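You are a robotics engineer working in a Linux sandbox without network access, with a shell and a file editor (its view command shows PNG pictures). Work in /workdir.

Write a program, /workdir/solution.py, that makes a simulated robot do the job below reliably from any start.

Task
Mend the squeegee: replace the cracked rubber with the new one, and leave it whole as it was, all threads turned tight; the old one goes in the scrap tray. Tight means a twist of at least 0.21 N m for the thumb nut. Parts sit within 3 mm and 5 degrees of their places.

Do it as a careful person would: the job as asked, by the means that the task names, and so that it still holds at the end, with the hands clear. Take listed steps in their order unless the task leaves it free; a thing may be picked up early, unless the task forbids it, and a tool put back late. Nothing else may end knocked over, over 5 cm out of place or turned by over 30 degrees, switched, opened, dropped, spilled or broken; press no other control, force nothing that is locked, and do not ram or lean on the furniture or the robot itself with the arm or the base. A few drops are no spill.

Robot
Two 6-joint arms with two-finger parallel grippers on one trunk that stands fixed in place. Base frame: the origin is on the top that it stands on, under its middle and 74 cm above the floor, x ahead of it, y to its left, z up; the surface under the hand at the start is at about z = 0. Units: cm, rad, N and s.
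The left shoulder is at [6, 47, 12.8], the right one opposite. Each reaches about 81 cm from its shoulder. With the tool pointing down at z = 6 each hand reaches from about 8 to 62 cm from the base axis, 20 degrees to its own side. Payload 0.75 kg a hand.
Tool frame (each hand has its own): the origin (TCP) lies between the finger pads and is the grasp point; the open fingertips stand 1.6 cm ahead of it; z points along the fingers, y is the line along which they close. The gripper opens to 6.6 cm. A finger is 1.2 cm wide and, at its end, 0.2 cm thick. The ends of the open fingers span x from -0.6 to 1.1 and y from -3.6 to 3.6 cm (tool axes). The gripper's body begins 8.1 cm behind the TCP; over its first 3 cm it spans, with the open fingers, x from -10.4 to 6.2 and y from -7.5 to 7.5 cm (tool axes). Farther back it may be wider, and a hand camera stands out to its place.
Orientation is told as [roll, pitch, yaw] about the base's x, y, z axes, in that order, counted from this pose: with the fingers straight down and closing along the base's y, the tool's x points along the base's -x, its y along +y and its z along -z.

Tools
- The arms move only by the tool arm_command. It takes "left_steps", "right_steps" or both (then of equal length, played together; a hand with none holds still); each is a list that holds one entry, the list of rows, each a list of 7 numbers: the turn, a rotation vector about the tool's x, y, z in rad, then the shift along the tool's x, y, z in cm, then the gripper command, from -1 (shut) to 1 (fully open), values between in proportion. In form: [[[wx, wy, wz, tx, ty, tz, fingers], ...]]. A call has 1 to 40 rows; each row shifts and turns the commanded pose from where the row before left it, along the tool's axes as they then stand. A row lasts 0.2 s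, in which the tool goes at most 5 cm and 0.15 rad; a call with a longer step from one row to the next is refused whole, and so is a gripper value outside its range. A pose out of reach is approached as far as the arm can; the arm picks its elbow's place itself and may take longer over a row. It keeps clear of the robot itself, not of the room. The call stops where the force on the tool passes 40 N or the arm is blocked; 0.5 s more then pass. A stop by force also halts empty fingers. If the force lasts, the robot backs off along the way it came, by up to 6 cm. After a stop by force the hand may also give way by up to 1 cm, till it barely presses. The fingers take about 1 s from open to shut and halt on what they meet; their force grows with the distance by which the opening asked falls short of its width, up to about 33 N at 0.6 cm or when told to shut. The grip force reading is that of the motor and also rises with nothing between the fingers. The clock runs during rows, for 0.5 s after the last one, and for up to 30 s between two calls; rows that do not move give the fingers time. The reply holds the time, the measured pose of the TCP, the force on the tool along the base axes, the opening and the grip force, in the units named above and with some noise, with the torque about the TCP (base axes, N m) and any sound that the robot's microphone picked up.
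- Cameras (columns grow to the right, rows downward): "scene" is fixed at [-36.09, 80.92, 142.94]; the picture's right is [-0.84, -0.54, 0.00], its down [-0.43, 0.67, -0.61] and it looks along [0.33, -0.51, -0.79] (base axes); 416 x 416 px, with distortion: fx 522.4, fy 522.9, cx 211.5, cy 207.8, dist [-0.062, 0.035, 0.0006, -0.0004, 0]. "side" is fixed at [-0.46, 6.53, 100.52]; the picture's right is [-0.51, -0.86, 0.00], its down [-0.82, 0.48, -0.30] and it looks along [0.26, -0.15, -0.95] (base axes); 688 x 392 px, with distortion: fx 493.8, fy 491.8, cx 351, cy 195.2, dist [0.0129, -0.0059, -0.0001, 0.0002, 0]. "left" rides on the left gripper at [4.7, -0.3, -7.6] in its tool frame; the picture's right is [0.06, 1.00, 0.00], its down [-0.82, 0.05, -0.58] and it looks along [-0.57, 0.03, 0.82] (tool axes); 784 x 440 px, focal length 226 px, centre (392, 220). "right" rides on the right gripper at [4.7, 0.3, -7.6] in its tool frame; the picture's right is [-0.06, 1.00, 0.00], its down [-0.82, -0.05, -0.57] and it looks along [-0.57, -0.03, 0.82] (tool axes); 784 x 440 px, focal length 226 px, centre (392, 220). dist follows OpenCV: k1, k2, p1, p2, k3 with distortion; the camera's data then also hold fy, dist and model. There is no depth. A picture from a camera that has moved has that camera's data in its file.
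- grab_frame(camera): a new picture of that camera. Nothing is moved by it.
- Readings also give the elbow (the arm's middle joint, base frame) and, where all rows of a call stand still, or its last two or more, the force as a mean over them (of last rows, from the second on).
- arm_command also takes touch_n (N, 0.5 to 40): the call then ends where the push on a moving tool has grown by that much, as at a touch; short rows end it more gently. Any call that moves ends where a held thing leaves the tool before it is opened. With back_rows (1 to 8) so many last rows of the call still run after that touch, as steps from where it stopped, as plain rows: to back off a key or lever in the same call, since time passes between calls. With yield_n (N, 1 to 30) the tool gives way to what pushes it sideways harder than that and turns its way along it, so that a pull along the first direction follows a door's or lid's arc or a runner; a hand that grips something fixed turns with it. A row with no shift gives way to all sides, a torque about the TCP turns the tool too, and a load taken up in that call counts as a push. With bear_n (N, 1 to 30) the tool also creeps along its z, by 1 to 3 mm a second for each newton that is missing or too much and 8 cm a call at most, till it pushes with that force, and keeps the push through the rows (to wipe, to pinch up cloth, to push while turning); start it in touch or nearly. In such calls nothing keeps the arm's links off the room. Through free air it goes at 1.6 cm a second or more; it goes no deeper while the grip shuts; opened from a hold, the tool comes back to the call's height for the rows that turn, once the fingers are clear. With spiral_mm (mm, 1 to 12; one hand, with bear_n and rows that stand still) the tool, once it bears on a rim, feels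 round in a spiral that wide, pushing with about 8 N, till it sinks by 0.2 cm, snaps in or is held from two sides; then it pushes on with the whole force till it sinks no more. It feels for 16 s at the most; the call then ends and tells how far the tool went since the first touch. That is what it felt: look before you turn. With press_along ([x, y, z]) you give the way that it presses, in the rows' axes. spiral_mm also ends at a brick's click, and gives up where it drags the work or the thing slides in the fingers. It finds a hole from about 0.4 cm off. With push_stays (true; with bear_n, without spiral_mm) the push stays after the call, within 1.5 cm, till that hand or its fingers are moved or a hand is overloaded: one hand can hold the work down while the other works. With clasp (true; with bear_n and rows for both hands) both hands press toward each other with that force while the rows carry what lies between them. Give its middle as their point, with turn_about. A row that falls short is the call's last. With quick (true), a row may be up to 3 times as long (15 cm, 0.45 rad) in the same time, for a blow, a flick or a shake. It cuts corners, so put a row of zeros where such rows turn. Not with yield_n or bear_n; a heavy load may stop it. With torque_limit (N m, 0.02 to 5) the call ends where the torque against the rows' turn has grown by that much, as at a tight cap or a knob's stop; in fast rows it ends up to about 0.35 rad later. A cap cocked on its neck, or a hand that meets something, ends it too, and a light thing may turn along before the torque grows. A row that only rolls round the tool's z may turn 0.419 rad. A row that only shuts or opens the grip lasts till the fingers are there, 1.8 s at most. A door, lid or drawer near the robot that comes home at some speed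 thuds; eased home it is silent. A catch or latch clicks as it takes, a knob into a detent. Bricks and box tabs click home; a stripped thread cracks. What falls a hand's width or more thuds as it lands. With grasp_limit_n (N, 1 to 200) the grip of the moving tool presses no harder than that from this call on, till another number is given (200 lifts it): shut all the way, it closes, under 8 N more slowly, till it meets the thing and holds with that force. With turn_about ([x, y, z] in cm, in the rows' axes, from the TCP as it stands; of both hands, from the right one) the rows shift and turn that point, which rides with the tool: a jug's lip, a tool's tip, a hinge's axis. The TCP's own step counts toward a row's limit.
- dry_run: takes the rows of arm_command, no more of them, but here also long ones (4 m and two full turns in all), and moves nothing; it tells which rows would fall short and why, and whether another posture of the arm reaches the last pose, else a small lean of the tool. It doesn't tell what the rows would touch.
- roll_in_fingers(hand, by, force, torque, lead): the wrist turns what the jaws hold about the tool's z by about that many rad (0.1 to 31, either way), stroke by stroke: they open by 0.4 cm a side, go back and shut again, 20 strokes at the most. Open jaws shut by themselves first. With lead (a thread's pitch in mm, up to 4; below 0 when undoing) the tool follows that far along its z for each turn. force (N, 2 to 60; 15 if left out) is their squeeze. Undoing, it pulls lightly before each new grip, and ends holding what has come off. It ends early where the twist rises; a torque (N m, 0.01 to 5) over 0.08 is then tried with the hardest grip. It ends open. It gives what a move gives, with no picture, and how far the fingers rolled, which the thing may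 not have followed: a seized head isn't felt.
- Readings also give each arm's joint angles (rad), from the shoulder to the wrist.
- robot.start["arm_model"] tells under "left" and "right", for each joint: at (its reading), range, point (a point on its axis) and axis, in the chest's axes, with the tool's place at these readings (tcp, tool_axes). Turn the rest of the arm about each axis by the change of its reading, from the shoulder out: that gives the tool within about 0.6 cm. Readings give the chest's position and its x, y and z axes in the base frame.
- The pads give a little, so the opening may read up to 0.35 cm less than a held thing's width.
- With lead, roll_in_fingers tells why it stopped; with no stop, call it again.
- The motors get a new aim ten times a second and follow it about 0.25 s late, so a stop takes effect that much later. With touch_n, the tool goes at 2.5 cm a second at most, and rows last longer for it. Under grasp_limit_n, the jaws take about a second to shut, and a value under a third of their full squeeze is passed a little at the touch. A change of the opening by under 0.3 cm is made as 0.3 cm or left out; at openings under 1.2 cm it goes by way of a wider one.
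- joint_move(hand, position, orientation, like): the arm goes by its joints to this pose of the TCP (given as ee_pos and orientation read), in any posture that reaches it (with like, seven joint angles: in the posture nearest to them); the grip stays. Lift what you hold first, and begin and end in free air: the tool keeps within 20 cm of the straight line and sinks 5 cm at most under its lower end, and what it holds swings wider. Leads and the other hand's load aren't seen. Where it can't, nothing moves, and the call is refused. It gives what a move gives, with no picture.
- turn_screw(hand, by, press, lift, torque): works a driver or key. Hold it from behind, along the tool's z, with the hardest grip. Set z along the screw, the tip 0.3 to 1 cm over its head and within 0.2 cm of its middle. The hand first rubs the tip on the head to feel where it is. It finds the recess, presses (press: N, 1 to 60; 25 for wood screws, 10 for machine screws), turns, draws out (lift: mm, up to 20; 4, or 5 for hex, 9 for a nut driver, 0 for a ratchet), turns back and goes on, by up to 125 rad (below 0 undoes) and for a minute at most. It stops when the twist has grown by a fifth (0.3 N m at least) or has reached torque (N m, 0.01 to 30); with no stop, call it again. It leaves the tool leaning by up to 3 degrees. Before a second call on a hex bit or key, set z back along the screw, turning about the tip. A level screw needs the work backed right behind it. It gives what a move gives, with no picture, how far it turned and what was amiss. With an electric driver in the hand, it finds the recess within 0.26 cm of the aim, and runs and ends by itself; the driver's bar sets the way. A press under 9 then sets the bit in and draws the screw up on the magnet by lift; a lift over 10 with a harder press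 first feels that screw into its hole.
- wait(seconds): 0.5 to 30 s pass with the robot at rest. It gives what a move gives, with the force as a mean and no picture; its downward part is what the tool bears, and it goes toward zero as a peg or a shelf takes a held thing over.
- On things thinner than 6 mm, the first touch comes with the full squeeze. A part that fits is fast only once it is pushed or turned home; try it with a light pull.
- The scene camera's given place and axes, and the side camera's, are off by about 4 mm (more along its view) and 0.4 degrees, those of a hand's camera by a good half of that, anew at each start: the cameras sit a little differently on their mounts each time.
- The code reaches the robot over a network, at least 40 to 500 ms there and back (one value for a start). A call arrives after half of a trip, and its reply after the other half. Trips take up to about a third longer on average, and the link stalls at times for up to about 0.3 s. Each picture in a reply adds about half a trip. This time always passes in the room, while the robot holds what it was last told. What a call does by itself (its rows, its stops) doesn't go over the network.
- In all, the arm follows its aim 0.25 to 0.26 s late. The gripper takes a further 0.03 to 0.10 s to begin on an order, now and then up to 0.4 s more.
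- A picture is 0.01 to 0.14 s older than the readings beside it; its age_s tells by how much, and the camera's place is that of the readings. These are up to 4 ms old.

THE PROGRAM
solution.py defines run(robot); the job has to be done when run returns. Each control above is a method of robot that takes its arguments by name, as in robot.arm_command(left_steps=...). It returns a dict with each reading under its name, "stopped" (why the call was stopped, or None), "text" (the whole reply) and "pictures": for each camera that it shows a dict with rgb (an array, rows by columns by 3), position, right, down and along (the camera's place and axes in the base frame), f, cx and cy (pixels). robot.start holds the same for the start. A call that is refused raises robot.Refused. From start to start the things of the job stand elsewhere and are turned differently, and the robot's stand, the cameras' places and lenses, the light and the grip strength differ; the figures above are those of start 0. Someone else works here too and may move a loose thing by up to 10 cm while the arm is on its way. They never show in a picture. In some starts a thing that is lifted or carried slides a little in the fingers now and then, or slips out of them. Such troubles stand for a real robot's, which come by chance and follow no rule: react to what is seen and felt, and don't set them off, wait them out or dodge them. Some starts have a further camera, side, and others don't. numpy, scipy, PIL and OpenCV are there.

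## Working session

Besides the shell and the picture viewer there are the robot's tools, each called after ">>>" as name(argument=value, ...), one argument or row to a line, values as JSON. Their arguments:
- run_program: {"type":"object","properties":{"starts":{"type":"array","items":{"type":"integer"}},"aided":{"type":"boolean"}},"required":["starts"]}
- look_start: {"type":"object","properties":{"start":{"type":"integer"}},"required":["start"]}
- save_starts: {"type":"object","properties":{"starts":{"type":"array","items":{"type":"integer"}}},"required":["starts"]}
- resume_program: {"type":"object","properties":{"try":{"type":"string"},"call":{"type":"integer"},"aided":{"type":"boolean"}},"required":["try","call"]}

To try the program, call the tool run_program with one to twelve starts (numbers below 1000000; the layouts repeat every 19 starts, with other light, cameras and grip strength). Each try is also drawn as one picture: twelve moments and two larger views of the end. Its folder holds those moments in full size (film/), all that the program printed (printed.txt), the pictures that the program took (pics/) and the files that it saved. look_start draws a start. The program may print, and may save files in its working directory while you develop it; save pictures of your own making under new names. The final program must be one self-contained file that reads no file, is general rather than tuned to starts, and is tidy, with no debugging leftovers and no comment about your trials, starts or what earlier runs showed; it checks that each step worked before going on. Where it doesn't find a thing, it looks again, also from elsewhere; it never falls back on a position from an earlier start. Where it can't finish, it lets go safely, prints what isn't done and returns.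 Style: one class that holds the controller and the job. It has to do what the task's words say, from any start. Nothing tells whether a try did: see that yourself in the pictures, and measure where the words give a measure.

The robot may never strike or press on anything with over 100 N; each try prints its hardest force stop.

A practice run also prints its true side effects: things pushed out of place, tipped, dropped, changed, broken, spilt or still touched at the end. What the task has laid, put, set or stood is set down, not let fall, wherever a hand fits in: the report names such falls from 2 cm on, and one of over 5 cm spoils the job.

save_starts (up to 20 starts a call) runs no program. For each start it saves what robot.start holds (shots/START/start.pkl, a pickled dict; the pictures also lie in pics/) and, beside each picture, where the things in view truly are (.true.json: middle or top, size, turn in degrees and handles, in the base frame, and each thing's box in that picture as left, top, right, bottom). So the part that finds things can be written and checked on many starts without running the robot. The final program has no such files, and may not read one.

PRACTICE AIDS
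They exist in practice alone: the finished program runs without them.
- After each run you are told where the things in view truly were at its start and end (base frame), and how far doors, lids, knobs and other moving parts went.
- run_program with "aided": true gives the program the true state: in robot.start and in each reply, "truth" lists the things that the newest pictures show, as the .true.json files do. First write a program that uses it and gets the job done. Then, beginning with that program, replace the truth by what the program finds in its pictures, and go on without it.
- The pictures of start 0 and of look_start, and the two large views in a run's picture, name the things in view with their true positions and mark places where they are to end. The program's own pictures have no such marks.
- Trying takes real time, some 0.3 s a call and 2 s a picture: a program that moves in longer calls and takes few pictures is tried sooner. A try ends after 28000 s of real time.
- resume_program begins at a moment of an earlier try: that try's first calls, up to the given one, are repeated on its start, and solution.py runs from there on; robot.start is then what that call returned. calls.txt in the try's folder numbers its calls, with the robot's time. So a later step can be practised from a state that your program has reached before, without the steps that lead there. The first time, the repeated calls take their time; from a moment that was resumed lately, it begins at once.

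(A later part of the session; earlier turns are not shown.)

```bash
cd /workdir && cat src/a_head.py src/b_geom.py src/c_shapes.py
```

```text
"""Mend the squeegee: swap its cracked rubber for the new one and turn the thumb nuts tight.

Lengths are in cm, angles in rad. Poses are 4x4 matrices. A part's frame lies in the middle of its
underside with x along its length; the handle's lies under the middle between its two studs.
"""
from itertools import combinations, product
from types import SimpleNamespace as Record

import cv2
import numpy as np
from scipy.spatial.transform import Rotation


# ---------------------------------------------------------------- poses

def frame(position=(0.0, 0.0, 0.0), rotation=np.eye(3)):
    pose = np.eye(4)
    pose[:3, :3], pose[:3, 3] = rotation, position
    return pose


def twist(step):
    """The pose for a shift (first three numbers) and a rotation vector (last three)."""
    return frame(step[:3], Rotation.from_rotvec(step[3:]).as_matrix())


def untwist(pose):
    return np.r_[pose[:3, 3], Rotation.from_matrix(pose[:3, :3]).as_rotvec()]


def flat(x=0.0, y=0.0, z=0.0, yaw=0.0):
    return twist(np.array([x, y, z, 0.0, 0.0, yaw]))


def inverse(pose):
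    return frame(-pose[:3, :3].T @ pose[:3, 3], pose[:3, :3].T)


def carry(pose, points):
    return np.asarray(points, float) @ pose[:3, :3].T + pose[:3, 3]


def yaw_of(pose):
    return np.arctan2(pose[1, 0], pose[0, 0])


def wrap(angle, period=2 * np.pi):
    return (angle + period / 2) % period - period / 2


def unit(vectors):
    return vectors / (np.linalg.norm(vectors, axis=-1, keepdims=True) + 1e-12)


# ---------------------------------------------------------------- the arm's chain

JOINTS = [0, 1, 3, 4, 5, 6]
POINTING_DOWN = np.diag([-1.0, 1.0, -1.0])


def make_chain(model, chest):
    return Record(at=np.array(model["at"])[JOINTS], range=np.array(model["range"])[JOINTS],
                  points=carry(chest, model["point"])[JOINTS],
                  axes=unit(np.array(model["axis"])[JOINTS] @ chest[:3, :3].T),
                  tool=chest @ frame(model["tcp"], Rotation.from_matrix(np.array(model["tool_axes"]).T).as_matrix()))


def forward(chain, angles):
    """The tool's pose at these joint angles, and how each joint shifts and turns it along its own axes."""
    pose, points, axes = np.eye(4), [], []
    turns = Rotation.from_rotvec(chain.axes * (angles - chain.at)[:, None]).as_matrix()
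    for point, axis, turn in zip(chain.points, chain.axes, turns):
        points.append(carry(pose, point))
        axes.append(pose[:3, :3] @ axis)
        pose = pose @ frame(point - turn @ point, turn)
    pose = pose @ chain.tool
    return pose, np.c_[np.cross(axes, pose[:3, 3] - points) @ pose[:3, :3], np.array(axes) @ pose[:3, :3]].T


def solve(chain, pose, angles):
    """Joint angles for a tool pose, starting from the given ones, and how far they fall short."""
    weight = np.array([1, 1, 1, 20, 20, 20.0])
    for _ in range(30):
        reached, slope = forward(chain, angles)
        miss, slope = untwist(inverse(reached) @ pose) * weight, slope * weight[:, None]
        if np.linalg.norm(miss) < 1e-3:
            break
        step = np.linalg.solve(slope.T @ slope + 0.5 * np.eye(6), slope.T @ miss)
        angles = angles + step / max(1.0, abs(step).max() / 0.4)
    return angles, np.linalg.norm(miss)


# ---------------------------------------------------------------- shapes of the parts

LENGTH = 18.0
STUD_X, STUD_RADIUS, STUD_TOP = 5.0, 0.3, 4.32
PLATE_TOP, PLATE_FRONT, RIDGE_FRONT, RIDGE_BACK, RIDGE_TOP, RIDGE_ROUND = 0.9, -1.55, 3.5, 8.05, 2.4, 0.45
RUBBER_WIDTH, RUBBER_THICK, RUBBER_HOLE_Y = 5.5, 0.9, 1.39
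STRIP_WIDTH, STRIP_THICK = 2.5, 0.8
NUT_RADIUS, NUT_HEIGHT, COLLAR_RADIUS, COLLAR_HEIGHT = 1.385, 1.5, 0.81, 0.5
BAR_HOLE, NUT_HOLE = 0.475, 0.41
PAD = 0.55  # from the fingertips to where their pads take a nut
TRAY_LENGTH, TRAY_WIDTH, TRAY_HEIGHT, TRAY_FLOOR = 23.0, 12.0, 2.5, 0.4
BOARD_WIDTH, BOARD_DEPTH, BOARD_HEIGHT, BOARD_LEAN = 42.0, 19.3, 26.5, 15.0
UP = np.array([0.0, 0.0, 1.0])

# Paints as stretches (from, to, width) in the plane of log(R/G) and log(B/G).
PAINTS = {
    "grey": ((0.02, -0.03), (-0.05, 0.04), 0.07),
    "green": ((-0.38, -0.22), (-1.40, -0.62), 0.12),
    "red": ((0.48, 0.00), (0.95, -0.25), 0.09),
    "brown": ((0.22, -0.17), (0.48, -0.45), 0.09),
    "brass": ((0.15, -0.62), (0.25, -1.30), 0.12),
    "blue": ((-0.16, 0.33), (-0.55, 0.68), 0.10),
}
PAINT_NAMES = list(PAINTS)


# An edge shows where it is an outline. Bright metal mirrors what is round it in its flanks, so of that
# only the lip of the top face counts, as of a hole.
OUTLINE, LIP, HOLE = range(3)


def rim(points, along, face, other, paint, radius=0.0, kind=OUTLINE):
    """Samples of an edge between two faces; a rounded edge lies `radius` outside them."""
    count = len(points)
    return dict(point=points, along=np.broadcast_to(along, (count, 3)), face=np.broadcast_to(face, (count, 3)),
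                other=np.broadcast_to(other, (count, 3)), radius=np.full(count, radius),
                paint=np.full(count, PAINT_NAMES.index(paint)), kind=np.full(count, kind),
                lengthwise=np.full(count, np.array_equal(along, (1, 0, 0))))


def block(low, high, paint, radius=0.0, kind=OUTLINE):
    """A box with its edges."""
    low, high, axes = np.array(low, float), np.array(high, float), np.eye(3)
    ends, rims = (low + radius, high - radius), []
    for a, b, c in ((0, 2, 1), (1, 2, 0), (2, 0, 1))[:3 if kind == OUTLINE else 2]:
        span = ends[1][a] - ends[0][a]
        steps = np.linspace(0.15, span - 0.15, max(2, int(span / 0.3)))
        for i in (0, 1):
            for j in (0, 1):
                corner = axes[a] * ends[0][a] + axes[b] * ends[i][b] + axes[c] * ends[j][c]
                rims.append(rim(corner + steps[:, None] * axes[a], axes[a],
                                axes[b] * (2 * i - 1), axes[c] * (2 * j - 1), paint, radius, kind))
    shave = radius * 0.3
    return Record(normals=np.r_[axes, -axes], offsets=np.r_[high, -low] - shave, paint=paint, rims=rims, hollow=False)


def circle(count):
    angles = np.arange(count) * 2 * np.pi / count
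    return np.c_[np.cos(angles), np.sin(angles), np.zeros(count)]


def peg(x, y, radius, bottom, top, paint, count):
    """An upright metal cylinder with the lips of its ends and its two flanks."""
    out, sides = circle(count), circle(12)
    axis = np.c_[np.full(6, x), np.full(6, y), np.linspace(bottom + 0.2, top - 0.15, 6)]
    rims = [rim(out * radius + (x, y, z), np.cross(UP, out), face, out, paint, kind=LIP) for z, face in ((top, UP), (bottom, -UP))]
    rims += [rim(axis, way, np.zeros(3), np.zeros(3), paint, radius) for way in (UP, -UP)]
    return Record(normals=np.r_[sides, [UP, -UP]], paint=paint, rims=rims, hollow=False,
                  offsets=np.r_[sides @ (x, y, 0.0) + radius, top, -bottom])


def shape(solids, holes, box, top):
    """Solids, the round holes (x, y, radius) through them and their footprint, with all edge samples in one table.

    `tips` tells how high the fingertips stand to grip it, `lie` how it is tipped, `steady` whether it stays so.
    """
    out, paint = circle(20), solids[0].paint
    rims = [edge for solid in solids for edge in solid.rims]
    rims += [rim(out * radius + (x, y, z), np.cross(UP, out), face, -out, paint, kind=HOLE)
             for x, y, radius in holes for z, face in ((top, UP), (0.0, -UP))]
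    return Record(solids=solids, box=box, width=box[3] - box[2], top=top, middle=top / 2, paint=paint, round=False,
                  tips=0.17, tipped=0, lie=np.eye(4), steady=True,
                  edges={key: np.concatenate([edge[key] for edge in rims]) for key in rims[0]})


def bar(width, thick, hole_y, paint, kind=OUTLINE):
    return shape([block((-LENGTH / 2, -width / 2, 0), (LENGTH / 2, width / 2, thick), paint, kind=kind)],
                 [(x, hole_y, BAR_HOLE) for x in (-STUD_X, STUD_X)], (-LENGTH / 2, LENGTH / 2, -width / 2, width / 2), thick)


def rubber(paint, width=RUBBER_WIDTH):
    """A rubber, which a grip squashes to a lesser width. The red one's worn lip makes no true outline."""
    made = bar(width, RUBBER_THICK, RUBBER_HOLE_Y * width / RUBBER_WIDTH, paint)
    worn = made.edges["lengthwise"] & (made.edges["point"][:, 1] < 0) & (made.edges["point"][:, 2] > 0) & (paint == "red")
    made.edges = {key: column[~worn] for key, column in made.edges.items()}
    return made


def thumb_nut():
    """A thumb nut that stands on its collar."""
    made = shape([peg(0, 0, NUT_RADIUS, COLLAR_HEIGHT, NUT_HEIGHT, "brass", 48), peg(0, 0, COLLAR_RADIUS, 0, COLLAR_HEIGHT, "brass", 24)],
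                 [(0, 0, NUT_HOLE)], (-NUT_RADIUS, NUT_RADIUS) * 2, NUT_HEIGHT)
    made.round, made.middle = True, (COLLAR_HEIGHT + NUT_HEIGHT) / 2
    made.tips = made.middle - PAD
    return made


def toppled(form, degrees):
    """A nut tipped about its y or a bar rolled about its length, in a level frame under its middle."""
    if degrees == 0:
        return form
    turn = twist(np.radians(degrees) * np.eye(6)[4 if form.round else 3]) @ frame((0, 0, -form.middle))
    points = carry(turn, form.edges["point"])
    (x0, y0, z0), (x1, y1, _) = points.min(0), points.max(0)
    lie = frame((0, 0, -z0)) @ turn
    solids = [Record(**{**vars(solid), "normals": solid.normals @ lie[:3, :3].T, "offsets": solid.offsets - solid.normals @ inverse(lie)[:3, 3]})
              for solid in form.solids]
    edges = {**form.edges, **{key: form.edges[key] @ lie[:3, :3].T for key in ("along", "face", "other")}, "point": points - (0, 0, z0)}
    flanks = {**edges, "face": edges["other"], "other": edges["face"]}  # a metal flank that is turned up shows its lips, too
    edges = {key: np.r_[edges[key], flanks[key][edges["lengthwise"] & (edges["kind"] == LIP)]] for key in edges}
    return Record(**{**vars(form), "solids": solids, "edges": edges, "lie": lie, "tipped": degrees, "box": (x0, x1, y0, y1), "width": y1 - y0,
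                     "round": form.round and degrees == 180, "steady": form.round and degrees % 90 == 0,
                     "tips": max(-z0 - PAD, 0.25) if form.round else form.tips})


def on_edge(strip):
    """The strip as it stands on a flank. Its faces mirror what is round it, so only the upper flank's lips count."""
    made = toppled(strip, 90)
    x0, x1, y0, y1 = made.box
    made.edges = shape([block((x0, y0, 0), (x1, y1, STRIP_WIDTH), strip.paint, kind=LIP)], [], made.box, STRIP_WIDTH).edges
    return made


def levelled(form, pose):
    """The toppled form, and its pose, for an upright form that lies at this pose.

    What tilt the hand can follow stays with the pose: a small one, and some more of a leaning rubber's.
    """
    if form.round:
        degrees, steady = np.degrees(np.arccos(pose[2, 2])), (0, 90, 180)
        pose = pose @ flat(yaw=np.arctan2(-pose[2, 1], -pose[2, 0]))
    else:
        degrees, steady = np.degrees(np.arctan2(pose[2, 1], pose[2, 2])), (0,)
    if form.width == RUBBER_WIDTH and abs(degrees) < 60:
        form = toppled(form, degrees - np.clip(degrees, -25, 25))
    else:
        form = toppled(form, next((angle for angle in steady if abs(angle - degrees) < 18), degrees))
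    return form, pose @ inverse(form.lie)


def tray():
    """A tub that narrows toward its floor, so that only its rim makes an outline."""
    x, y = TRAY_LENGTH / 2, TRAY_WIDTH / 2
    tub = block((-x, -y, 0), (x, y, TRAY_HEIGHT), "blue", 0.2)
    tub.rims, tub.hollow = block((-x, -y, TRAY_HEIGHT - 0.4), (x, y, TRAY_HEIGHT), "blue", 0.2).rims, True
    return shape([tub], [], (-x, x, -y, y), TRAY_HEIGHT - 0.5)


def board_rim(inset, count=9):
    """Points round the leaflet's leaning board, that far inside its edge; its frame lies under its front edge."""
    steps, ends = np.meshgrid(np.linspace(-1, 1, count), (-1.0, 1.0))
    slope = np.array([0.0, BOARD_LEAN, BOARD_HEIGHT]) / 2
    across, up = np.r_[steps, ends].reshape(-1, 1), np.r_[ends, steps].reshape(-1, 1)
    return across * (BOARD_WIDTH / 2 - inset, 0, 0) + slope + up * (slope - inset * unit(slope))


def make_shapes():
    plate = block((-LENGTH / 2, PLATE_FRONT, 0), (LENGTH / 2, RIDGE_BACK - 0.3, PLATE_TOP), "brown")
    ridge = block((-LENGTH / 2, RIDGE_FRONT, 0), (LENGTH / 2, RIDGE_BACK, RIDGE_TOP), "brown", RIDGE_ROUND)
    studs = [peg(x, 0, STUD_RADIUS, PLATE_TOP, STUD_TOP, "grey", 16) for x in (-STUD_X, STUD_X)]
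    return {
        "handle": shape([plate, ridge, *studs], [], (-LENGTH / 2, LENGTH / 2, PLATE_FRONT, RIDGE_BACK), RIDGE_TOP),
        "old": rubber("red"),
        "new": rubber("green"),
        "strip": bar(STRIP_WIDTH, STRIP_THICK, 0.0, "grey", LIP),
        "nut0": thumb_nut(),
        "nut1": thumb_nut(),
        "tray": tray(),
    }
```

```bash
cd /workdir && cat src/d_vision.py
```

```text
# ---------------------------------------------------------------- pictures

# Outline of a finger, y counted from its pad: along the back, across the tip, along the far side.
FINGER = np.array([[1.382, 1.608, -1.5], [0.778, 0.024, 1.723], [-0.207, -0.007, 1.627], [-1.919, 0.474, -3.0]])
KNUCKLE = np.array([[2.80, 0.3, -4.85], [2.80, 9.0, -4.85], [0.0, 9.0, -6.0], [-2.5, 0.5, -4.5]])


def camera_pose(picture):
    axes = np.column_stack([picture["right"], picture["down"], picture["along"]])
    return frame(picture["position"], Rotation.from_matrix(axes).as_matrix())


def project(view, points):
    """Pixels of points given in the camera's frame."""
    x, y = (points[..., :2] / np.maximum(points[..., 2:], 0.05)).transpose(-1, *range(points.ndim - 1))
    k1, k2, p1, p2, k3 = view.dist
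    r2 = np.minimum(x * x + y * y, 1.5)
    scale = 1 + r2 * (k1 + r2 * (k2 + r2 * k3))
    return np.stack([view.fx * (x * scale + 2 * p1 * x * y + p2 * (r2 + 2 * x * x)) + view.cx,
                     view.fy * (y * scale + 2 * p2 * x * y + p1 * (r2 + 2 * y * y)) + view.cy], -1)


def sample(image, pixels):
    """The image at any array of pixels; zero outside it."""
    grid = pixels.reshape(-1, pixels.shape[-2], 2).astype(np.float32)
    values = cv2.remap(image, grid[..., 0], grid[..., 1], cv2.INTER_LINEAR) if grid.size else np.zeros(0)
    return values.reshape(pixels.shape[:-1] + image.shape[2:])


def make_view(picture, pose):
    """A picture with its lens and, for each paint, how likely each pixel is to show it."""
    rgb = picture["rgb"].astype(np.float32)
    view = Record(rgb=cv2.GaussianBlur(rgb, (0, 0), 0.6), clear=np.ones(rgb.shape[:2], np.float32),
                  fx=picture["f"], fy=picture.get("fy", picture["f"]), cx=picture["cx"] - 0.5, cy=picture["cy"] - 0.5,
                  dist=picture.get("dist", np.zeros(5)), pose=pose)
    logs = np.log(cv2.GaussianBlur(rgb, (0, 0), 0.8) + 8)
    chroma = logs[..., [0, 2]] - logs[..., 1:2]
    top = np.stack(np.meshgrid(np.arange(0.0, 60), np.arange(-50.0, 50), [0.0]), -1)[:, :, 0]
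    on_top = project(view, carry(inverse(view.pose), top))
    tints = sample(chroma, on_top)[sample(view.rgb, on_top).mean(-1) > 70]
    tints = tints[np.linalg.norm(tints, axis=-1) < 0.25]
    if len(tints) > 20:
        chroma -= np.median(tints, axis=0)
    likely = []
    for start, end, width in PAINTS.values():
        start, span = np.float32(start), np.float32(end) - np.float32(start)
        share = np.clip((chroma - start) @ span / (span @ span), 0, 1)
        likely.append(np.exp(-((chroma - start - share[..., None] * span) ** 2).sum(-1) / (2 * width ** 2)))
    view.paint = np.array(likely) / (np.sum(likely, axis=0) + np.float32(0.01))
    view.light = logs.mean(-1)
    return view


def finger_points(points, gap, side):
    return (points + (0, gap / 2, 0)) * (1, side, 1)


def mask_fingers(view, mount, gap):
    """Mark what the hand's own fingers hide."""
    wedge = np.array([FINGER[1] + 2 * (FINGER[0] - FINGER[1]), FINGER[1], FINGER[2], KNUCKLE[3]])
    for side in (1, -1):
        for outline in (wedge, KNUCKLE):
            pixels = project(view, carry(inverse(mount), finger_points(outline, gap, side)))
            cv2.fillPoly(view.clear, [pixels.round().astype(np.int32)], 0.0)
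    view.clear[int(view.clear.shape[0] * 0.85):] = 0
    view.clear = cv2.erode(view.clear, np.ones((3, 3), np.uint8))


def blanked(view, outlines):
    """A copy of a view in which whatever lies within each of these sets of points counts as hidden."""
    view = Record(**{**vars(view), "clear": view.clear.copy()})
    for points in outlines:
        local = carry(inverse(view.pose), points)
        if local[:, 2].max() > 2:
            cv2.fillConvexPoly(view.clear, cv2.convexHull(project(view, local[local[:, 2] > 2]).astype(np.int32)), 0.0)
    return view


def peak(strength, score, steps):
    """Per row: the step of best score, refined by the strength round it, and that score."""
    rows = np.arange(len(score))[:, None]
    best = np.clip(score.argmax(1), 3, len(steps) - 4)[:, None] + np.arange(-3, 4)
    weight = np.maximum(strength[rows, best], 0) ** 2 + 1e-9
    return (weight * steps[best]).sum(1) / weight.sum(1), score.max(1)


def fit_mount(view, gap, mount):
    """Where the camera really sits on the hand, from the fingers' outlines."""
    spread, offset = np.array([0.25] * 3 + [0.004] * 3), np.zeros(6)
    lines = [(finger_points(FINGER[i] + np.linspace(*span)[:, None] * (FINGER[i + 1] - FINGER[i]), gap, side), side)
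             for side in (1, -1) for i, span in enumerate(((0.1, 0.97, 25), (0.2, 0.8, 8), (0.03, 0.9, 25)))]

    def pixels(step):
        back = inverse(frame(mount[:3, 3] + step[:3], mount[:3, :3] @ twist(step)[:3, :3]))
        return [project(view, carry(back, points)) for points, _ in lines]

    for reach in (24, 16, 8, 4, 3):
        steps, targets, normals, good = np.arange(-reach, reach + 0.1, 0.5), [], [], []
        for (_, side), at in zip(lines, pixels(offset)):
            normal = unit(at[-1] - at[0])[::-1] * (-side, side)
            bright = sample(view.rgb, at[:, None] + steps[:, None] * normal).mean(-1)
            rise = np.gradient(bright, axis=1)
            shift, score = peak(rise, rise / (bright + 20) * (bright < 170), steps)
            targets.append(at + shift[:, None] * normal)
            normals.append(np.broadcast_to(normal, at.shape))
            good.append(score > 0.04)
        targets, normals, good = map(np.concatenate, (targets, normals, good))

        def misses(step):
            return ((targets - np.concatenate(pixels(step))) * normals).sum(1)

        for scale in (reach / 2, reach / 4, reach / 8, reach / 8):
            miss = misses(offset)
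            slope = np.column_stack([(miss - misses(offset + 1e-5 * axis)) / 1e-5 for axis in np.eye(6)])
            weight = good / (1 + (miss / scale) ** 2) ** 2 / 0.4 ** 2
            offset = offset + np.linalg.solve(slope.T @ (slope * weight[:, None]) + np.diag(spread ** -2),
                                              slope.T @ (weight * miss) - offset / spread ** 2)
    return frame(mount[:3, 3] + offset[:3], mount[:3, :3] @ twist(offset)[:3, :3])


# ---------------------------------------------------------------- fitting shapes to a picture

def lineage(bodies, name):
    return [] if name is None else [name] + lineage(bodies, bodies[name].parent)


def placed(bodies, name):
    """A body's pose in the base frame."""
    body = bodies[name]
    return body.pose if body.parent is None else placed(bodies, body.parent) @ body.pose


def cast(seen, rays):
    """Depth and paint of the first solid on each ray from the camera; the bare top counts as grey."""
    depth, paint = np.full(len(rays), np.inf), np.zeros(len(rays), int)
    for solids, pose in seen:
        origin, local = inverse(pose)[:3, 3], rays @ pose[:3, :3]
        for solid in solids:
            rate = local @ solid.normals.T
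            reach = (solid.offsets - solid.normals @ origin) / np.where(abs(rate) < 1e-9, 1e-9, rate)
            enter, leave = np.where(rate < 0, reach, 0).max(1), np.where(rate >= 0, reach, np.inf).min(1)
            surface = leave if solid.hollow else enter
            hit = (enter < leave) & (surface < depth)
            depth[hit], paint[hit] = surface[hit], PAINT_NAMES.index(solid.paint)
    return depth, paint


def outline(view, bodies):
    """The edge samples that the camera should see, in its frame, with the paints inside and outside."""
    back = inverse(placed(bodies, "camera"))
    poses = {name: back @ placed(bodies, name) for name, body in bodies.items() if body.shape}
    tables = []
    for name, pose in poses.items():
        edges = bodies[name].shape.edges
        point = carry(pose, edges["point"])
        along, face, other = (edges[key] @ pose[:3, :3].T for key in ("along", "face", "other"))
        facing, flank, lip = (face * point).sum(1), ~edges["face"].any(1), edges["kind"] != OUTLINE
        out = unit(np.cross(along, point))
        out *= np.where(flank | ((out * np.where(lip[:, None], other, face + other)).sum(1) > 0), 1, -1)[:, None]
        keep = np.where(lip, facing < 0, flank | (facing * (other * point).sum(1) < 0)) & (point[:, 2] > 2)
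        tables.append((np.full(keep.sum(), name), (point + out * edges["radius"][:, None])[keep], along[keep],
                       out[keep], edges["paint"][keep], edges["kind"][keep], edges["lengthwise"][keep]))
    owner, point, along, out, inside, kind, lengthwise = (np.concatenate(column) for column in zip(*tables))
    pixel = project(view, point)
    normal = unit(project(view, point + 0.01 * along) - pixel)[:, ::-1] * (1, -1)
    normal *= np.sign(((project(view, point + 0.01 * out) - pixel) * normal).sum(1))[:, None]
    solids, step = [(bodies[name].shape.solids, pose) for name, pose in poses.items()], out * point[:, 2:] / view.fx
    distance = np.linalg.norm(point, axis=1)
    near, inner = cast(solids, unit(point - 1.5 * step))
    far, outside = cast(solids, unit(point + 1.5 * step))
    keep = (np.minimum(near, far) > distance - np.where(kind == OUTLINE, 0.9, 0.4)) & (inner == inside)
    keep &= (kind != OUTLINE) | (outside != inside)
    keep &= sample(view.clear, pixel[:, None] + np.array([[-2.5], [0.0], [2.5]]) * normal[:, None]).min(1) > 0.99
    return Record(owner=owner[keep], point=point[keep], pixel=pixel[keep], normal=normal[keep],
                  inside=inside[keep], outside=outside[keep], hole=kind[keep] == HOLE, lengthwise=lengthwise[keep])


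def find_edges(view, edges, reach):
    """How far along its normal each expected edge lies in the picture, and how clearly it shows."""
    steps = np.arange(-reach - 3, reach + 3.1, 0.5)
    pixels = edges.pixel[:, None] + steps[:, None] * edges.normal[:, None]
    paints, rows = np.array([sample(paint, pixels) for paint in view.paint]), np.arange(len(pixels))
    kernel = np.float32([[1, 1, 1, 1, 0, 0, 0, -1, -1, -1, -1]]) / 4
    colours = sample(view.rgb, pixels)
    darker, fading, falling = (cv2.filter2D(profile, -1, kernel, borderType=cv2.BORDER_REPLICATE) for profile in
                               (np.log(colours + 8), paints[edges.inside, rows], paints[edges.outside, rows]))
    within = np.roll(paints[edges.inside, rows], 4, axis=1)
    change = np.where((edges.inside == edges.outside)[:, None], np.minimum(2 * abs(darker).max(-1), 0.7) * within,
                      (fading - falling) / 2)
    change = np.where(edges.hole[:, None], np.maximum(np.minimum(1.5 * abs(darker.mean(-1)), 1), fading), change)
    strength = np.linalg.norm(np.gradient(colours, axis=1), axis=-1)
    clear = cv2.erode(sample(view.clear, pixels), np.ones((1, 7), np.uint8)) > 0.99
    score = change * strength / (strength + 8) * clear * (abs(steps) <= reach) * (1 - 0.4 * (steps / reach) ** 2)
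    return peak(strength, score, steps)


def fit_scene(view, bodies, free, doubt):
    """Move the free bodies, whose joint covariance is `doubt`, till their outlines meet the picture's edges.

    `free` holds their expected poses. Gives the bodies, their steps from there, the covariance left and the edge samples.
    """
    stiffness = np.linalg.inv(doubt)

    def steps():
        return np.concatenate([untwist(inverse(pose) @ bodies[name].pose) for name, pose in free.items()])

    for reach in (14, 12, 8, 5, 3, 2, 2):
        edges = outline(view, bodies)
        if len(edges.point) == 0:
            return None
        shift, score = find_edges(view, edges, reach)
        pull = np.column_stack([((project(view, edges.point + 1e-4 * axis) - edges.pixel) * edges.normal).sum(1) / 1e-4
                                for axis in np.eye(3)])
        back, slopes = inverse(placed(bodies, "camera")), []
        for name in free:
            pose = back @ placed(bodies, name)
            riders = [owner for owner in bodies if name in lineage(bodies, owner)]
            sign = np.isin(edges.owner, riders).astype(float) - ("camera" in riders)
            lever = np.cross(edges.point - pose[:3, 3], pull)
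            slopes.append(sign[:, None] * np.c_[pull @ pose[:3, :3], lever @ pose[:3, :3]])
        slope = np.hstack(slopes)
        trust, step = np.clip(score * 3 - 0.2, 0, 1) / 0.7 ** 2, np.zeros(len(doubt))
        for scale in np.geomspace(reach, max(0.8, reach / 4), 5):
            weight = trust / (1 + ((shift - slope @ step) / scale) ** 2) ** 2 / max(1.0, scale) ** 2
            firmness = slope.T @ (slope * weight[:, None]) + stiffness
            step = np.linalg.solve(firmness, slope.T @ (weight * shift) - stiffness @ steps())
        for name, part in zip(free, step.reshape(-1, 6)):
            bodies[name].pose = bodies[name].pose @ twist(part)
    edges.met = (trust > 0.3) & (abs(shift - slope @ step) < 1.2)
    return Record(bodies=bodies, steps=steps(), doubt=np.linalg.inv(firmness), edges=edges)


def agreement(fit, name):
    """The share of the expected edges of a part, with all on it, that were met.

    Of a loose part, the edges along it and those across it count apart, and the least share is given.
    So does the hole of a nut on the top, which tells the way up.
    """
    if fit is None or placed(fit.bodies, name)[2, 3] < -0.3:
        return 0.0
    own = np.isin(fit.edges.owner, [each for each in fit.bodies if name in lineage(fit.bodies, each)])
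    body = fit.bodies[name]
    groups = [own] if body.parent == "handle" else [own & fit.edges.lengthwise, own & ~fit.edges.lengthwise]
    if body.parent is None and body.shape.round:
        groups.append(own & fit.edges.hole)
    return min([fit.edges.met[group].mean() for group in groups if group.sum() >= 15], default=0.0) * (own.sum() >= 20)


def support(fit, name):
    """How much speaks for one fit of a part among others: its agreement, weighted by the number of edges met."""
    return agreement(fit, name) * np.sqrt(fit.edges.met.sum()) if fit else 0.0


# ---------------------------------------------------------------- searching the top

CELL = 0.5
CELLS = np.stack(np.meshgrid(np.arange(-15, 80, CELL), np.arange(-75, 75, CELL), indexing="ij"), -1)


def from_above(view, image, height, cells):
    """A layer of a view as it lies at that height over these cells of the top; zero where they are hidden."""
    local = carry(inverse(view.pose), np.dstack([cells, np.full(cells.shape[:2], height)]))
    ahead = local[..., 2] > 0.3 * np.linalg.norm(local, axis=-1)
    return sample((image * view.clear).astype(np.float32), project(view, local)) * ahead


def evidence_for(view, paint):
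    """For each pixel, how much it speaks for (+) or against (-) a paint, or the gleam of a narrow metal face."""
    if paint == "gleam":
        return np.minimum(5 * cv2.morphologyEx(view.light, cv2.MORPH_TOPHAT, np.ones((25, 25), np.uint8)) - 1, 1)
    return (2 * view.paint[PAINT_NAMES.index(paint)] - 1) * (view.light > 3.5)


def window_round(allowed, margin):
    return tuple(slice(max(used.min() - margin, 0), used.max() + margin + 1) for used in np.nonzero(allowed))


def in_range(view):
    """The cells that a camera sees steeply enough."""
    return np.linalg.norm(CELLS - view.pose[:2, 3], axis=-1) < 1.8 * view.pose[2, 3]


def usual_light(view):
    """How bright the bare top is."""
    light, grey = (from_above(view, layer, 0.0, CELLS) for layer in (view.light, evidence_for(view, "grey")))
    return np.median(light[(grey > 0) & (light > 4) & (np.linalg.norm(CELLS - (25, 0), axis=-1) < 35)])


def not_bare(view):
    """The cells that show neither the bare top nor something as dark as the robot."""
    light, grey = (from_above(view, layer, 0.0, CELLS) for layer in (view.light, evidence_for(view, "grey")))
    return (grey < -0.2) & (light > usual_light(view) - 0.6) & in_range(view)


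def search_board(views):
    """The pose at which the rim of the leaflet's board is brighter than what lies round it, and its score."""
    layers = [(view, cv2.dilate(view.light, np.ones((3, 3), np.uint8)), usual_light(view)) for view in views]
    best = (np.array([48.0, 0.0, -np.pi / 2]), 0.0)
    for span, step, inset in (((24, 42, 0.7), (1.5, 1.5, 0.07), 1.6), ((3, 3, 0.1), (0.5, 0.5, 0.02), 0.8)):
        xs, ys, yaws = (np.arange(mid - far, mid + far + 0.01, near) for mid, far, near in zip(best[0], span, step))
        places, best = np.stack(np.meshgrid(xs, ys, [0.0]), -1).reshape(-1, 1, 3), (best[0], 0.0)
        for yaw in yaws:
            score = 0.0
            for view, paper, usual in layers:
                inside, outside = (sample(image, project(view, carry(inverse(view.pose), places + carry(flat(yaw=yaw), rim))))
                                   for image, rim in ((paper, board_rim(inset)), (view.light, board_rim(-inset))))
                score = score + np.clip(inside - np.maximum(outside, usual - 0.1), 0, 0.25).mean(1) * 4 / len(views)
            if score.max() > best[1]:
                best = (np.r_[places[score.argmax(), 0, :2], yaw], score.max())
    return flat(*best[0][:2], yaw=best[0][2]), best[1]


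def search(view, patches, allowed):
    """The flat pose, in an allowed cell, at which the patches (paint, height, x0, x1, y0, y1) best explain the view.

    Also gives its score, 1 at best. A patch counts for its paint inside it and against that paint round it.
    """
    half = int((np.abs([patch[2:] for patch in patches]).max() * 1.35 + 2) / CELL)
    x, y = np.meshgrid(*[np.arange(-half, half + 1) * CELL] * 2, indexing="ij")
    cells, allowed = (grid[window_round(allowed, half)] for grid in (CELLS, allowed))
    maps = [from_above(view, evidence_for(view, paint), height, cells) for paint, height, *_ in patches]
    best = (None, -np.inf)
    symmetric = len(patches) == 1 and sum(patches[0][4:]) == 0
    for yaw in np.arange(45 if symmetric else 90) * np.pi / 45:
        u, v = x * np.cos(yaw) + y * np.sin(yaw), y * np.cos(yaw) - x * np.sin(yaw)
        score, area = 0.0, 0.0
        for evidence, (_, _, x0, x1, y0, y1) in zip(maps, patches):
            outside = np.maximum(np.maximum(x0 - u, u - x1), np.maximum(y0 - v, v - y1))
            inner = np.clip(0.5 - outside / CELL, 0, 1).astype(np.float32)
            border = ((outside > 0.6) & (outside < 2.0)).astype(np.float32)
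            score = (score + cv2.filter2D(np.where(evidence > 0, evidence, 0.5 * evidence), -1, inner)
                     - cv2.filter2D(np.maximum(evidence, 0), -1, border))
            area += inner.sum()
        score = np.where(allowed, score / area, -np.inf)
        cell = np.unravel_index(score.argmax(), score.shape)
        if score[cell] > best[1]:
            best = (flat(*cells[cell], yaw=yaw), score[cell])
    return best


def search_holes(view, height, allowed):
    """Like `search`, for a bar as grey as the top: the best pair of dark spots as far apart as the studs."""
    cells, allowed = (cv2.resize(grid[window_round(allowed, 12)].astype(np.float32), None, fx=4, fy=4) for grid in (CELLS, allowed))
    light, grey = (from_above(view, layer, height, cells) for layer in (view.light, view.paint[PAINT_NAMES.index("grey")]))
    ring = cv2.circle(np.zeros((15, 15), np.uint8), (7, 7), 7, 1)
    depth = np.where((cv2.erode(grey, ring) > 0.3) & (light > 2), cv2.erode(light, ring) - cv2.blur(light, (3, 3)), 0)
    spots = np.argwhere((depth > 0.12) & (depth == cv2.dilate(depth, np.ones((9, 9), np.uint8))))
    best = (None, -np.inf)
    for pair in combinations(spots, 2):
        rows, columns = np.transpose(pair)
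        first, second = cells[rows, columns]
        score = min(*depth[rows, columns], 0.6) - (np.linalg.norm(second - first) - 2 * STUD_X) ** 2 / 3
        if score > best[1] and allowed[rows.sum() // 2, columns.sum() // 2] > 0.5:
            best = (flat(*(first + second) / 2, yaw=np.arctan2(*(second - first)[::-1])), score)
    return best


def in_solid(form, points):
    """Which points lie within a shape's solids, or within the walls of a hollow one."""
    return np.any([(points @ solid.normals.T < solid.offsets).all(1) & (not solid.hollow or box_distance(points, form.box) > -1.0)
                   for solid in form.solids], axis=0)


def box_distance(points, box):
    """How far points lie outside (+) or inside (-) the box (x0, x1, y0, y1), seen from above."""
    x, y = (np.maximum(box[2 * i] - points[..., i], points[..., i] - box[2 * i + 1]) for i in (0, 1))
    return np.hypot(np.maximum(x, 0), np.maximum(y, 0)) + np.minimum(np.maximum(x, y), 0)
```

```bash
cd /workdir && sed -n 1,330p src/e_job.py
```

```text
# ---------------------------------------------------------------- the controller and the job

HANDS = {"left": -1, "right": 1}
NUTS = ("nut0", "nut1")
SHAPES = make_shapes()
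TIPPINGS = {**dict.fromkeys(NUTS, (180, 90, 45, 135)), **dict.fromkeys(("old", "new", "strip"), (35, -35, 75, -75))}
FORMS = {name: [toppled(form, degrees) for degrees in (0, *TIPPINGS.get(name, ()))] for name, form in SHAPES.items()}
ON_EDGE = on_edge(SHAPES["strip"])
LABELS = {"handle": "squeegee", "old": "cracked rubber", "new": "new rubber", "strip": "clamp strip",
          "nut0": "first thumb nut", "nut1": "second thumb nut", "tray": "scrap tray"}
CLAMP_TOP = PLATE_TOP + RUBBER_THICK + STRIP_THICK
SEATS = {"old": flat(0, -RUBBER_HOLE_Y, PLATE_TOP), "new": flat(0, -RUBBER_HOLE_Y, PLATE_TOP),
         "strip": flat(0, 0, PLATE_TOP + RUBBER_THICK),
         "nut0": flat(-STUD_X, 0, CLAMP_TOP), "nut1": flat(STUD_X, 0, CLAMP_TOP)}
RUBBER_FRONT = -RUBBER_HOLE_Y - RUBBER_WIDTH / 2
GROOVE_Y = (RUBBER_FRONT + RUBBER_WIDTH + RIDGE_FRONT) / 2
PITCH, THREAD_TOP, TIGHT = 0.125, 3.32, 0.21

FULL_GAP, TIP, WRIST = 6.6, 1.72, 20.0
# Fingers, knuckles and body of a hand: boxes with x along its heading, and their heights over the tool's origin.
HAND = [((-1.5, 1.5, -4.0, 4.0), -TIP), ((-2.4, 2.4, -7.0, 7.0), 3.3), ((-6.2, 10.4, -3.5, 3.5), 8.1)]
# Where a finger passes as it shuts, at its tip and higher up, y counted from the side of the part.
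SWEPT = np.r_[list(product(np.linspace(-0.7, 0.9, 5), (0.3, 0.65, 1.0), [TIP - 0.1])),
              list(product(np.linspace(-1.2, 1.2, 7), np.linspace(0.3, 1.6, 4), [TIP - 2.0]))]
LEANING = twist(np.array([0, 0, TIP - PAD, 0, 0.7, 0])) @ frame((0, 0, PAD - TIP))  # the grip that tips a nut
PUSH = 5.0  # how far a wedged bar is pushed along
ARM_SPAN, ROLL_RANGE = 59.7, 2.85
EASY, ENOUGH = 4.0, 1.5  # margins of reach
TURNS = np.arange(12) * np.pi / 6
TRAVEL_HEIGHT, HOVER_HEIGHT, LOOKOUT_HEIGHT = 8.7, 13.0, 30.0
POSTS, TAPER = [(0.0, 0.0, 5.5), (6.0, 47.0, 13.0), (6.0, -47.0, 13.0)], 0.35  # the robot's own, as cones: x, y, radius
LOOKOUTS = [(x, side * y) for x, y in ((22.0, 16.0), (42.0, 26.0), (12.0, 26.0)) for side in (1, -1)]
WORKSPACE = box_distance(CELLS, (-5, 68, -65, 65)) < 0
PLAY = np.array([0.003, 0.019, 0.010, 0.004, 0.0055, 0.005])  # lag of each joint behind its aim, from friction

# Standard deviations. An arm's error is six joint offsets, a shift of its foot and a small pose at the tool.
ARM_ERROR = np.r_[[0.04] * 6, 0.8, 0.8, 0.4, [0.0] * 6]
ARM_DRIFT = np.r_[[0.0007] * 6, [0.01] * 3]
ARM_REST = np.r_[[0.05] * 3, [0.003] * 3]
LYING = np.array([1.0, 1.0, 0.005, 0.001, 0.001, 0.08])
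SEATED = np.array([0.06, 0.06, 0.02, 0.003, 0.003, 0.01])
THREADED = np.array([0.01, 0.01, 0.2, 0.002, 0.002, 0.002])
GRIPPED = np.array([0.2, 0.1, 0.4, 0.015, 0.04, 0.015])
ASKEW = np.array([1.0, 1.0, 0.8, 0.15, 0.15, 0.08])
WEDGED = np.array([1.0, 0.5, 0.03, 0.2, 0.003, 0.01])
AGREED = 0.35  # the share of a part's edges that has to be met


class Trouble(Exception):
    """A step didn't work out."""


def downward(position, yaw):
    """The pose of a tool that points down, with its camera on the side away from `yaw`."""
    return flat(*position, yaw) @ frame(rotation=POINTING_DOWN)


def heading(tool):
    return yaw_of(tool) + np.pi


def raised(pose, height):
    return frame((0, 0, height)) @ pose


def shortfall(margin, wanted, needed):
    """A cost that grows gently as a margin falls below what is wanted, and steeply below what is needed."""
    return np.maximum(wanted - margin, 0) ** 2 + 100 * np.maximum(needed - margin, 0)


def seen_from(x, y, yaw, point):
    """A point of the top in the frames that lie at x, y and are turned by yaw."""
    cos, sin = np.cos(yaw), np.sin(yaw)
    return np.stack([(point[0] - x) * cos + (point[1] - y) * sin, (point[1] - y) * cos - (point[0] - x) * sin], -1)


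def board_gap(board, box, x, y, z, yaw):
    """The room between the leaflet's leaning board and a box whose underside lies at this pose."""
    above = (-BOARD_WIDTH / 2, BOARD_WIDTH / 2, BOARD_LEAN * min(z / BOARD_HEIGHT, 1.0), BOARD_LEAN + 1)
    cos, sin = np.cos(yaw), np.sin(yaw)
    gaps = [box_distance(seen_from(*board[:2, 3], yaw_of(board), (x + u * cos - v * sin, y + u * sin + v * cos)), above)
            for u, v in product(box[:2], box[2:])]
    gaps += [box_distance(seen_from(x, y, yaw, carry(board, (u, v, 0))), box) for u, v in product(above[:2], above[2:])]
    return np.min(gaps, axis=0) + 10 * max(z - BOARD_HEIGHT, 0)


class Mender:
    def __init__(self, robot):
        self.robot, start = robot, robot.start
        chest = frame(start["chest position"], np.array(start["chest axes"]).T)
        self.bodies, self.arms, self.slots, size = {}, {}, {}, 0
        for name, length in [(hand, len(ARM_ERROR)) for hand in HANDS] + [(part, 6) for part in SHAPES]:
            self.slots[name], size = slice(size, size + length), size + length
        self.doubt = np.zeros((size, size))
        for name, side in HANDS.items():
            chain, picture = make_chain(start["arm_model"][name], chest), start["pictures"][name]
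            mount = fit_mount(make_view(picture, camera_pose(picture)), start[name + "_finger_gap"],
                              inverse(chain.tool) @ camera_pose(picture))
            self.arms[name] = Record(name=name, side=side, chain=chain, shoulder=chain.points[1], mount=mount,
                                     error=np.zeros(len(ARM_ERROR)), grip=1.0, aim=chain.at, play=PLAY, drags=[], knows=set(),
                                     lag_doubt=np.array([np.diag([play, play / 3]) ** 2 for play in PLAY]))
            self.bodies[name] = Record(shape=None, pose=chain.tool, parent=None)
            self.forget(self.slots[name], ARM_ERROR)
        self.read(start)
        self.fixed_cameras = [camera for camera, picture in start["pictures"].items()
                              if camera == "scene" or camera == "side" and -picture["along"][2] > 0.55]
        self.board, self.failed_grips, self.vain_looks = None, [], 0
        self.missing, self.seen, self.fallen = ["tray", "new", "handle"], set(), set()
        self.tightenings, self.unchecked = dict.fromkeys(NUTS, 0), ["handle", "tray"]
        for name in self.missing:
            self.assume(name, None, np.eye(4))
        for name in ("old", "strip", *NUTS):
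            self.assume(name, "handle", SEATS[name])

    # ------------------------------------------------------------ what is known

    def forget(self, slot, spread):
        self.doubt[slot, :], self.doubt[:, slot] = 0.0, 0.0
        self.doubt[slot, slot] = np.diag(np.square(spread))

    def assume(self, name, parent, pose):
        """Note a part at this pose on its parent: a hand, the handle, the tray, or None for the top."""
        spread = {None: LYING, "tray": LYING, "handle": THREADED if name in NUTS else SEATED}.get(parent, GRIPPED)
        form = self.bodies[name].shape if name in self.bodies and self.tipped(name) else SHAPES[name]
        self.bodies[name] = Record(shape=form, pose=pose, rest=pose, parent=parent, spread=spread)
        self.forget(self.slots[name], spread)

    def hand_over(self, name, parent):
        """Note that a part, where it is, now belongs to this hand or tray."""
        self.assume(name, parent, inverse(self.where(parent)) @ self.where(name))

    def lose(self, name):
        """Note that a part has got away, so that it has to be found and picked up."""
        pose, self.bodies[name].shape = self.where(name), SHAPES[name]
        self.assume(name, None, flat(*pose[:2, 3], yaw=yaw_of(pose)))
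        self.missing.append(name)
        self.seen.add(name)
        self.fallen.add(name)

    def loosen(self, name, share):
        """Allow for a part having shifted by that share of its spread."""
        slot = self.slots[name]
        self.doubt[slot, slot] += np.diag((share * self.bodies[name].spread) ** 2)

    def where(self, name):
        return placed(self.bodies, name)

    def on(self, name):
        return self.bodies[name].parent

    def tipped(self, name):
        return self.bodies[name].shape.tipped

    def root(self, name):
        return lineage(self.bodies, name)[-1]

    def held_by(self, arm):
        return next((name for name in SHAPES if self.on(name) == arm.name), None)

    def footprint(self, name):
        covered = name == "handle" and "handle" in (self.on("old"), self.on("new"))
        return (-LENGTH / 2, LENGTH / 2, RUBBER_FRONT, RIDGE_BACK) if covered else SHAPES[name].box

    def read(self, reply):
        """Take in a reply's readings; the finely read position sharpens the coarsely read joint angles."""
        for name, arm in self.arms.items():
            angles = np.array(reply[name + "_joint angles"])[JOINTS]
            pose, slope = forward(arm.chain, angles)
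            arm.angles = angles + np.linalg.pinv(slope[:3]) @ carry(inverse(pose), reply[name + "_ee_pos"])
            arm.gap, arm.twist = reply[name + "_finger_gap"], reply[name + "_ft_torque"][2]
            self.bodies[name].pose = self.tool_at(arm, arm.angles)
        return reply

    # ------------------------------------------------------------ what an arm can reach

    @staticmethod
    def tool_at(arm, angles):
        return frame(arm.error[6:9]) @ forward(arm.chain, angles + arm.error[:6])[0] @ twist(arm.error[9:])

    @staticmethod
    def bearing(arm, x, y):
        return np.arctan2(y - arm.shoulder[1], x - arm.shoulder[0])

    def angles_for(self, arm, pose, guess=None):
        """Joint readings that put the tool truly at this pose, or None if it is out of reach."""
        if guess is None:
            bearing = self.bearing(arm, *pose[:2, 3])
            guess = np.array([arm.side * bearing, 0.2, 1.6, 0.0, 1.4, arm.side * wrap(bearing - heading(pose))])
        angles, short = solve(arm.chain, frame(-arm.error[6:9]) @ pose @ inverse(twist(arm.error[9:])), guess)
        angles = angles - arm.error[:6]
        inside = (angles > arm.chain.range[:, 0] + 0.04) & (angles < arm.chain.range[:, 1] - 0.04)
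        return angles if short < 0.01 and inside.all() else None

    def clearance(self, arm, x, y, z, yaw):
        """The room that a hand and its load have from the robot's own posts and, with a margin, from the leaflet."""
        boxes, gaps, name = list(HAND), [], self.held_by(arm)
        if name:
            behind, _, below = self.bodies[name].pose[:3, 3]
            boxes.append((np.subtract(SHAPES[name].box, (behind, behind, 0, 0)), -below))
        for box, height in boxes:
            gaps += [box_distance(seen_from(x, y, yaw, place), box) - radius + TAPER * (z + height) for *place, radius in POSTS]
            if self.board is not None:
                gaps.append(board_gap(self.board, box, x, y, z + height, yaw) - 2.0)
        return np.min(gaps, axis=0)

    def ease(self, arm, x, y, z, yaw):
        """The least margin, in cm, that the arm has with its tool pointing down there."""
        stretch = np.hypot(np.hypot(x - arm.shoulder[0], y - arm.shoulder[1]), z + WRIST - arm.shoulder[2])
        roll = abs(wrap(self.bearing(arm, x, y) - yaw))
        return np.minimum(np.minimum(ARM_SPAN - stretch, 20 * (ROLL_RANGE - roll)), self.clearance(arm, x, y, z, yaw))

    def ease_at(self, arm, tool):
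        return self.ease(arm, *tool[:3, 3], heading(tool))

    def near(self, arm, tool):
        """The pose nearest to this one that is within the arm's reach and clear of the posts and the leaflet."""
        place, z, shoulder = tool[:2, 3], tool[2, 3], arm.shoulder[:2]
        limit = np.sqrt((ARM_SPAN - 1) ** 2 - (z + WRIST - arm.shoulder[2]) ** 2)
        for _ in range(4):
            gaps = self.clearance(arm, *(place + [(0, 0), (0.1, 0), (0, 0.1)]).T, z, heading(tool))
            place = place - min(gaps[0], 0) * unit(gaps[1:] - gaps[0])
            place = shoulder + (place - shoulder) * min(1, limit / np.linalg.norm(place - shoulder))
        roll = wrap(self.bearing(arm, *place) - heading(tool))
        return frame((*place, z), flat(yaw=roll - np.clip(roll, -ROLL_RANGE, ROLL_RANGE))[:3, :3] @ tool[:3, :3])

    # ------------------------------------------------------------ moving

    def play_rows(self, arm, rows, aim, **options):
        """Play rows (turn, shift) that lead the arm's aim to these angles. Gives why it was stopped, or None."""
        rows = [[*map(float, row), arm.grip] for row in rows]
        for first in range(0, len(rows), 40):
            reply = self.read(self.robot.arm_command(**{arm.name + "_steps": [rows[first:first + 40]]}, **options))
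            if reply["stopped"] or "bear_n" in options:
                self.halted(arm)
                return reply["stopped"]
        arm.aim = aim
        if abs(aim - arm.angles).max() > 0.12:
            self.halted(arm)
        return None

    @staticmethod
    def halted(arm):
        """An arm that is stopped, or kept off the robot itself, aims at where it has got to."""
        arm.aim = arm.angles
        arm.lag_doubt[:, 0, :], arm.lag_doubt[:, :, 0] = 0.0, 0.0
        arm.lag_doubt[:, 0, 0] = arm.play ** 2

    def send(self, arm, aims, **options):
        """Lead the arm's aim through these joint angles."""
        poses, rows = [forward(arm.chain, angles)[0] for angles in [arm.aim, *aims]], []
        for before, after in zip(poses, poses[1:]):
            whole = untwist(inverse(before) @ after)
            count = int(max(np.linalg.norm(whole[:3]) / 4.9, np.linalg.norm(whole[3:]) / 0.148)) + 1
            rows += [np.r_[whole[3:], whole[:3] @ twist(whole * i / count)[:3, :3]] / count for i in range(count)]
        return self.play_rows(arm, rows, aims[-1], **options)

    def roll_to(self, arm, roll, pace=0.41, **options):
        """Roll the wrist to this angle; a larger one is clockwise as seen from above."""
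        angle = roll - arm.side * arm.aim[5]
        count = int(abs(angle) / pace) + 1
        aim = np.r_[arm.aim[:5], arm.side * roll]
        return self.play_rows(arm, [(0, 0, angle / count, 0, 0, 0)] * count, aim, **options)

    def move(self, arm, pose, pace=4.0, detour=False, touching=False):
        """Go straight to a pose, each joint's aim running ahead by its friction lag and easing off at the end."""
        goal, here = self.angles_for(arm, pose), self.where(arm.name)
        if goal is None:
            raise Trouble(f"a place is out of the {arm.name} arm's reach")
        length = np.linalg.norm(pose[:3, 3] - here[:3, 3])
        count = int(max(length / pace, abs(goal - arm.angles).max() / 0.14)) + 1
        path = [arm.angles]
        for share in np.arange(1, count) / count:
            between = arm.angles + share * (goal - arm.angles)
            straight = frame(here[:3, 3] + share * (pose[:3, 3] - here[:3, 3]), self.tool_at(arm, between)[:3, :3])
            angles = self.angles_for(arm, self.near(arm, straight) if detour else straight, between)
            path.append(between if angles is None else angles)
        path = np.array(path + [goal])
        changes = np.diff(path, axis=0)
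        ways = np.sign(changes) * (abs(changes) * count > 3e-4)
        aims = [path[0] + ways[0] * arm.play, *(path[1:] + ways * arm.play)]
        stopped = self.send(arm, aims + aims[-1:] * 2 + [goal])
        if stopped:
            raise Trouble(f"the {arm.name} arm was stopped ({stopped})")
        if touching:
            return
        if np.linalg.norm(pose[:3, 3] - self.where(arm.name)[:3, 3]) > min(1.3 + 0.3 * length, 4.0):
            self.halted(arm)
            raise Trouble(f"the {arm.name} arm fell short of its aim")
        self.learn_lag(arm, goal, ways[-1], changes[-1])

    @staticmethod
    def learn_lag(arm, goal, ways, speeds):
        """Update each joint's aim and lag from how far it ended from its goal."""
        arm.lag_doubt += np.diag([1.0, 0.5]) * ((0.02 * PLAY + 0.03 * abs(speeds)) ** 2)[:, None, None]
        lens = np.c_[abs(ways), -ways]
        shared = np.einsum("jab,jb->ja", arm.lag_doubt, lens)
        gain = shared / ((shared * lens).sum(1) + (0.0006 + 0.05 * abs(speeds)) ** 2)[:, None]
        change = gain * (arm.angles - goal)[:, None]
        arm.lag_doubt -= gain[:, :, None] * shared[:, None, :]
        arm.aim, arm.play = goal + change[:, 0], np.clip(arm.play + change[:, 1], 0.3 * PLAY, 2 * PLAY)

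    def miss(self, arm, pose):
        """How far the tool is from a pose, heights counting half and turns as at the studs."""
        return np.linalg.norm(untwist(inverse(pose) @ self.where(arm.name)) * [1, 1, 0.5, 3, 3, STUD_X])

    def reach(self, arm, pose, within, pace=1.5):
        """Move till the tool is that near to the pose."""
        for _ in range(4):
            if self.miss(arm, pose) > within:
                self.move(arm, pose, pace)

    def rise(self, arm):
        """Draw a hand back along its fingers till it is over the parts."""
        here = self.where(arm.name)
        if here[2, 3] < TRAVEL_HEIGHT - 0.8:
            self.move(arm, downward(carry(here, (0, 0, (TRAVEL_HEIGHT - here[2, 3]) / here[2, 2])), heading(here)), 1.5)

    def travel(self, arm, pose):
        """Go to a pose, or above it if it lies low, over the parts and with the other arm out of the way."""
        self.park(next(other for other in self.arms.values() if other is not arm))
        self.rise(arm)
        self.move(arm, self.near(arm, raised(pose, max(TRAVEL_HEIGHT - pose[2, 3], 0))), detour=True)

    def park(self, arm):
        rest = downward((arm.shoulder[0] + 24, arm.shoulder[1], 24), 0.0)
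        if self.miss(arm, rest) > 5:
            self.rise(arm)
            self.move(arm, rest, detour=True)
```

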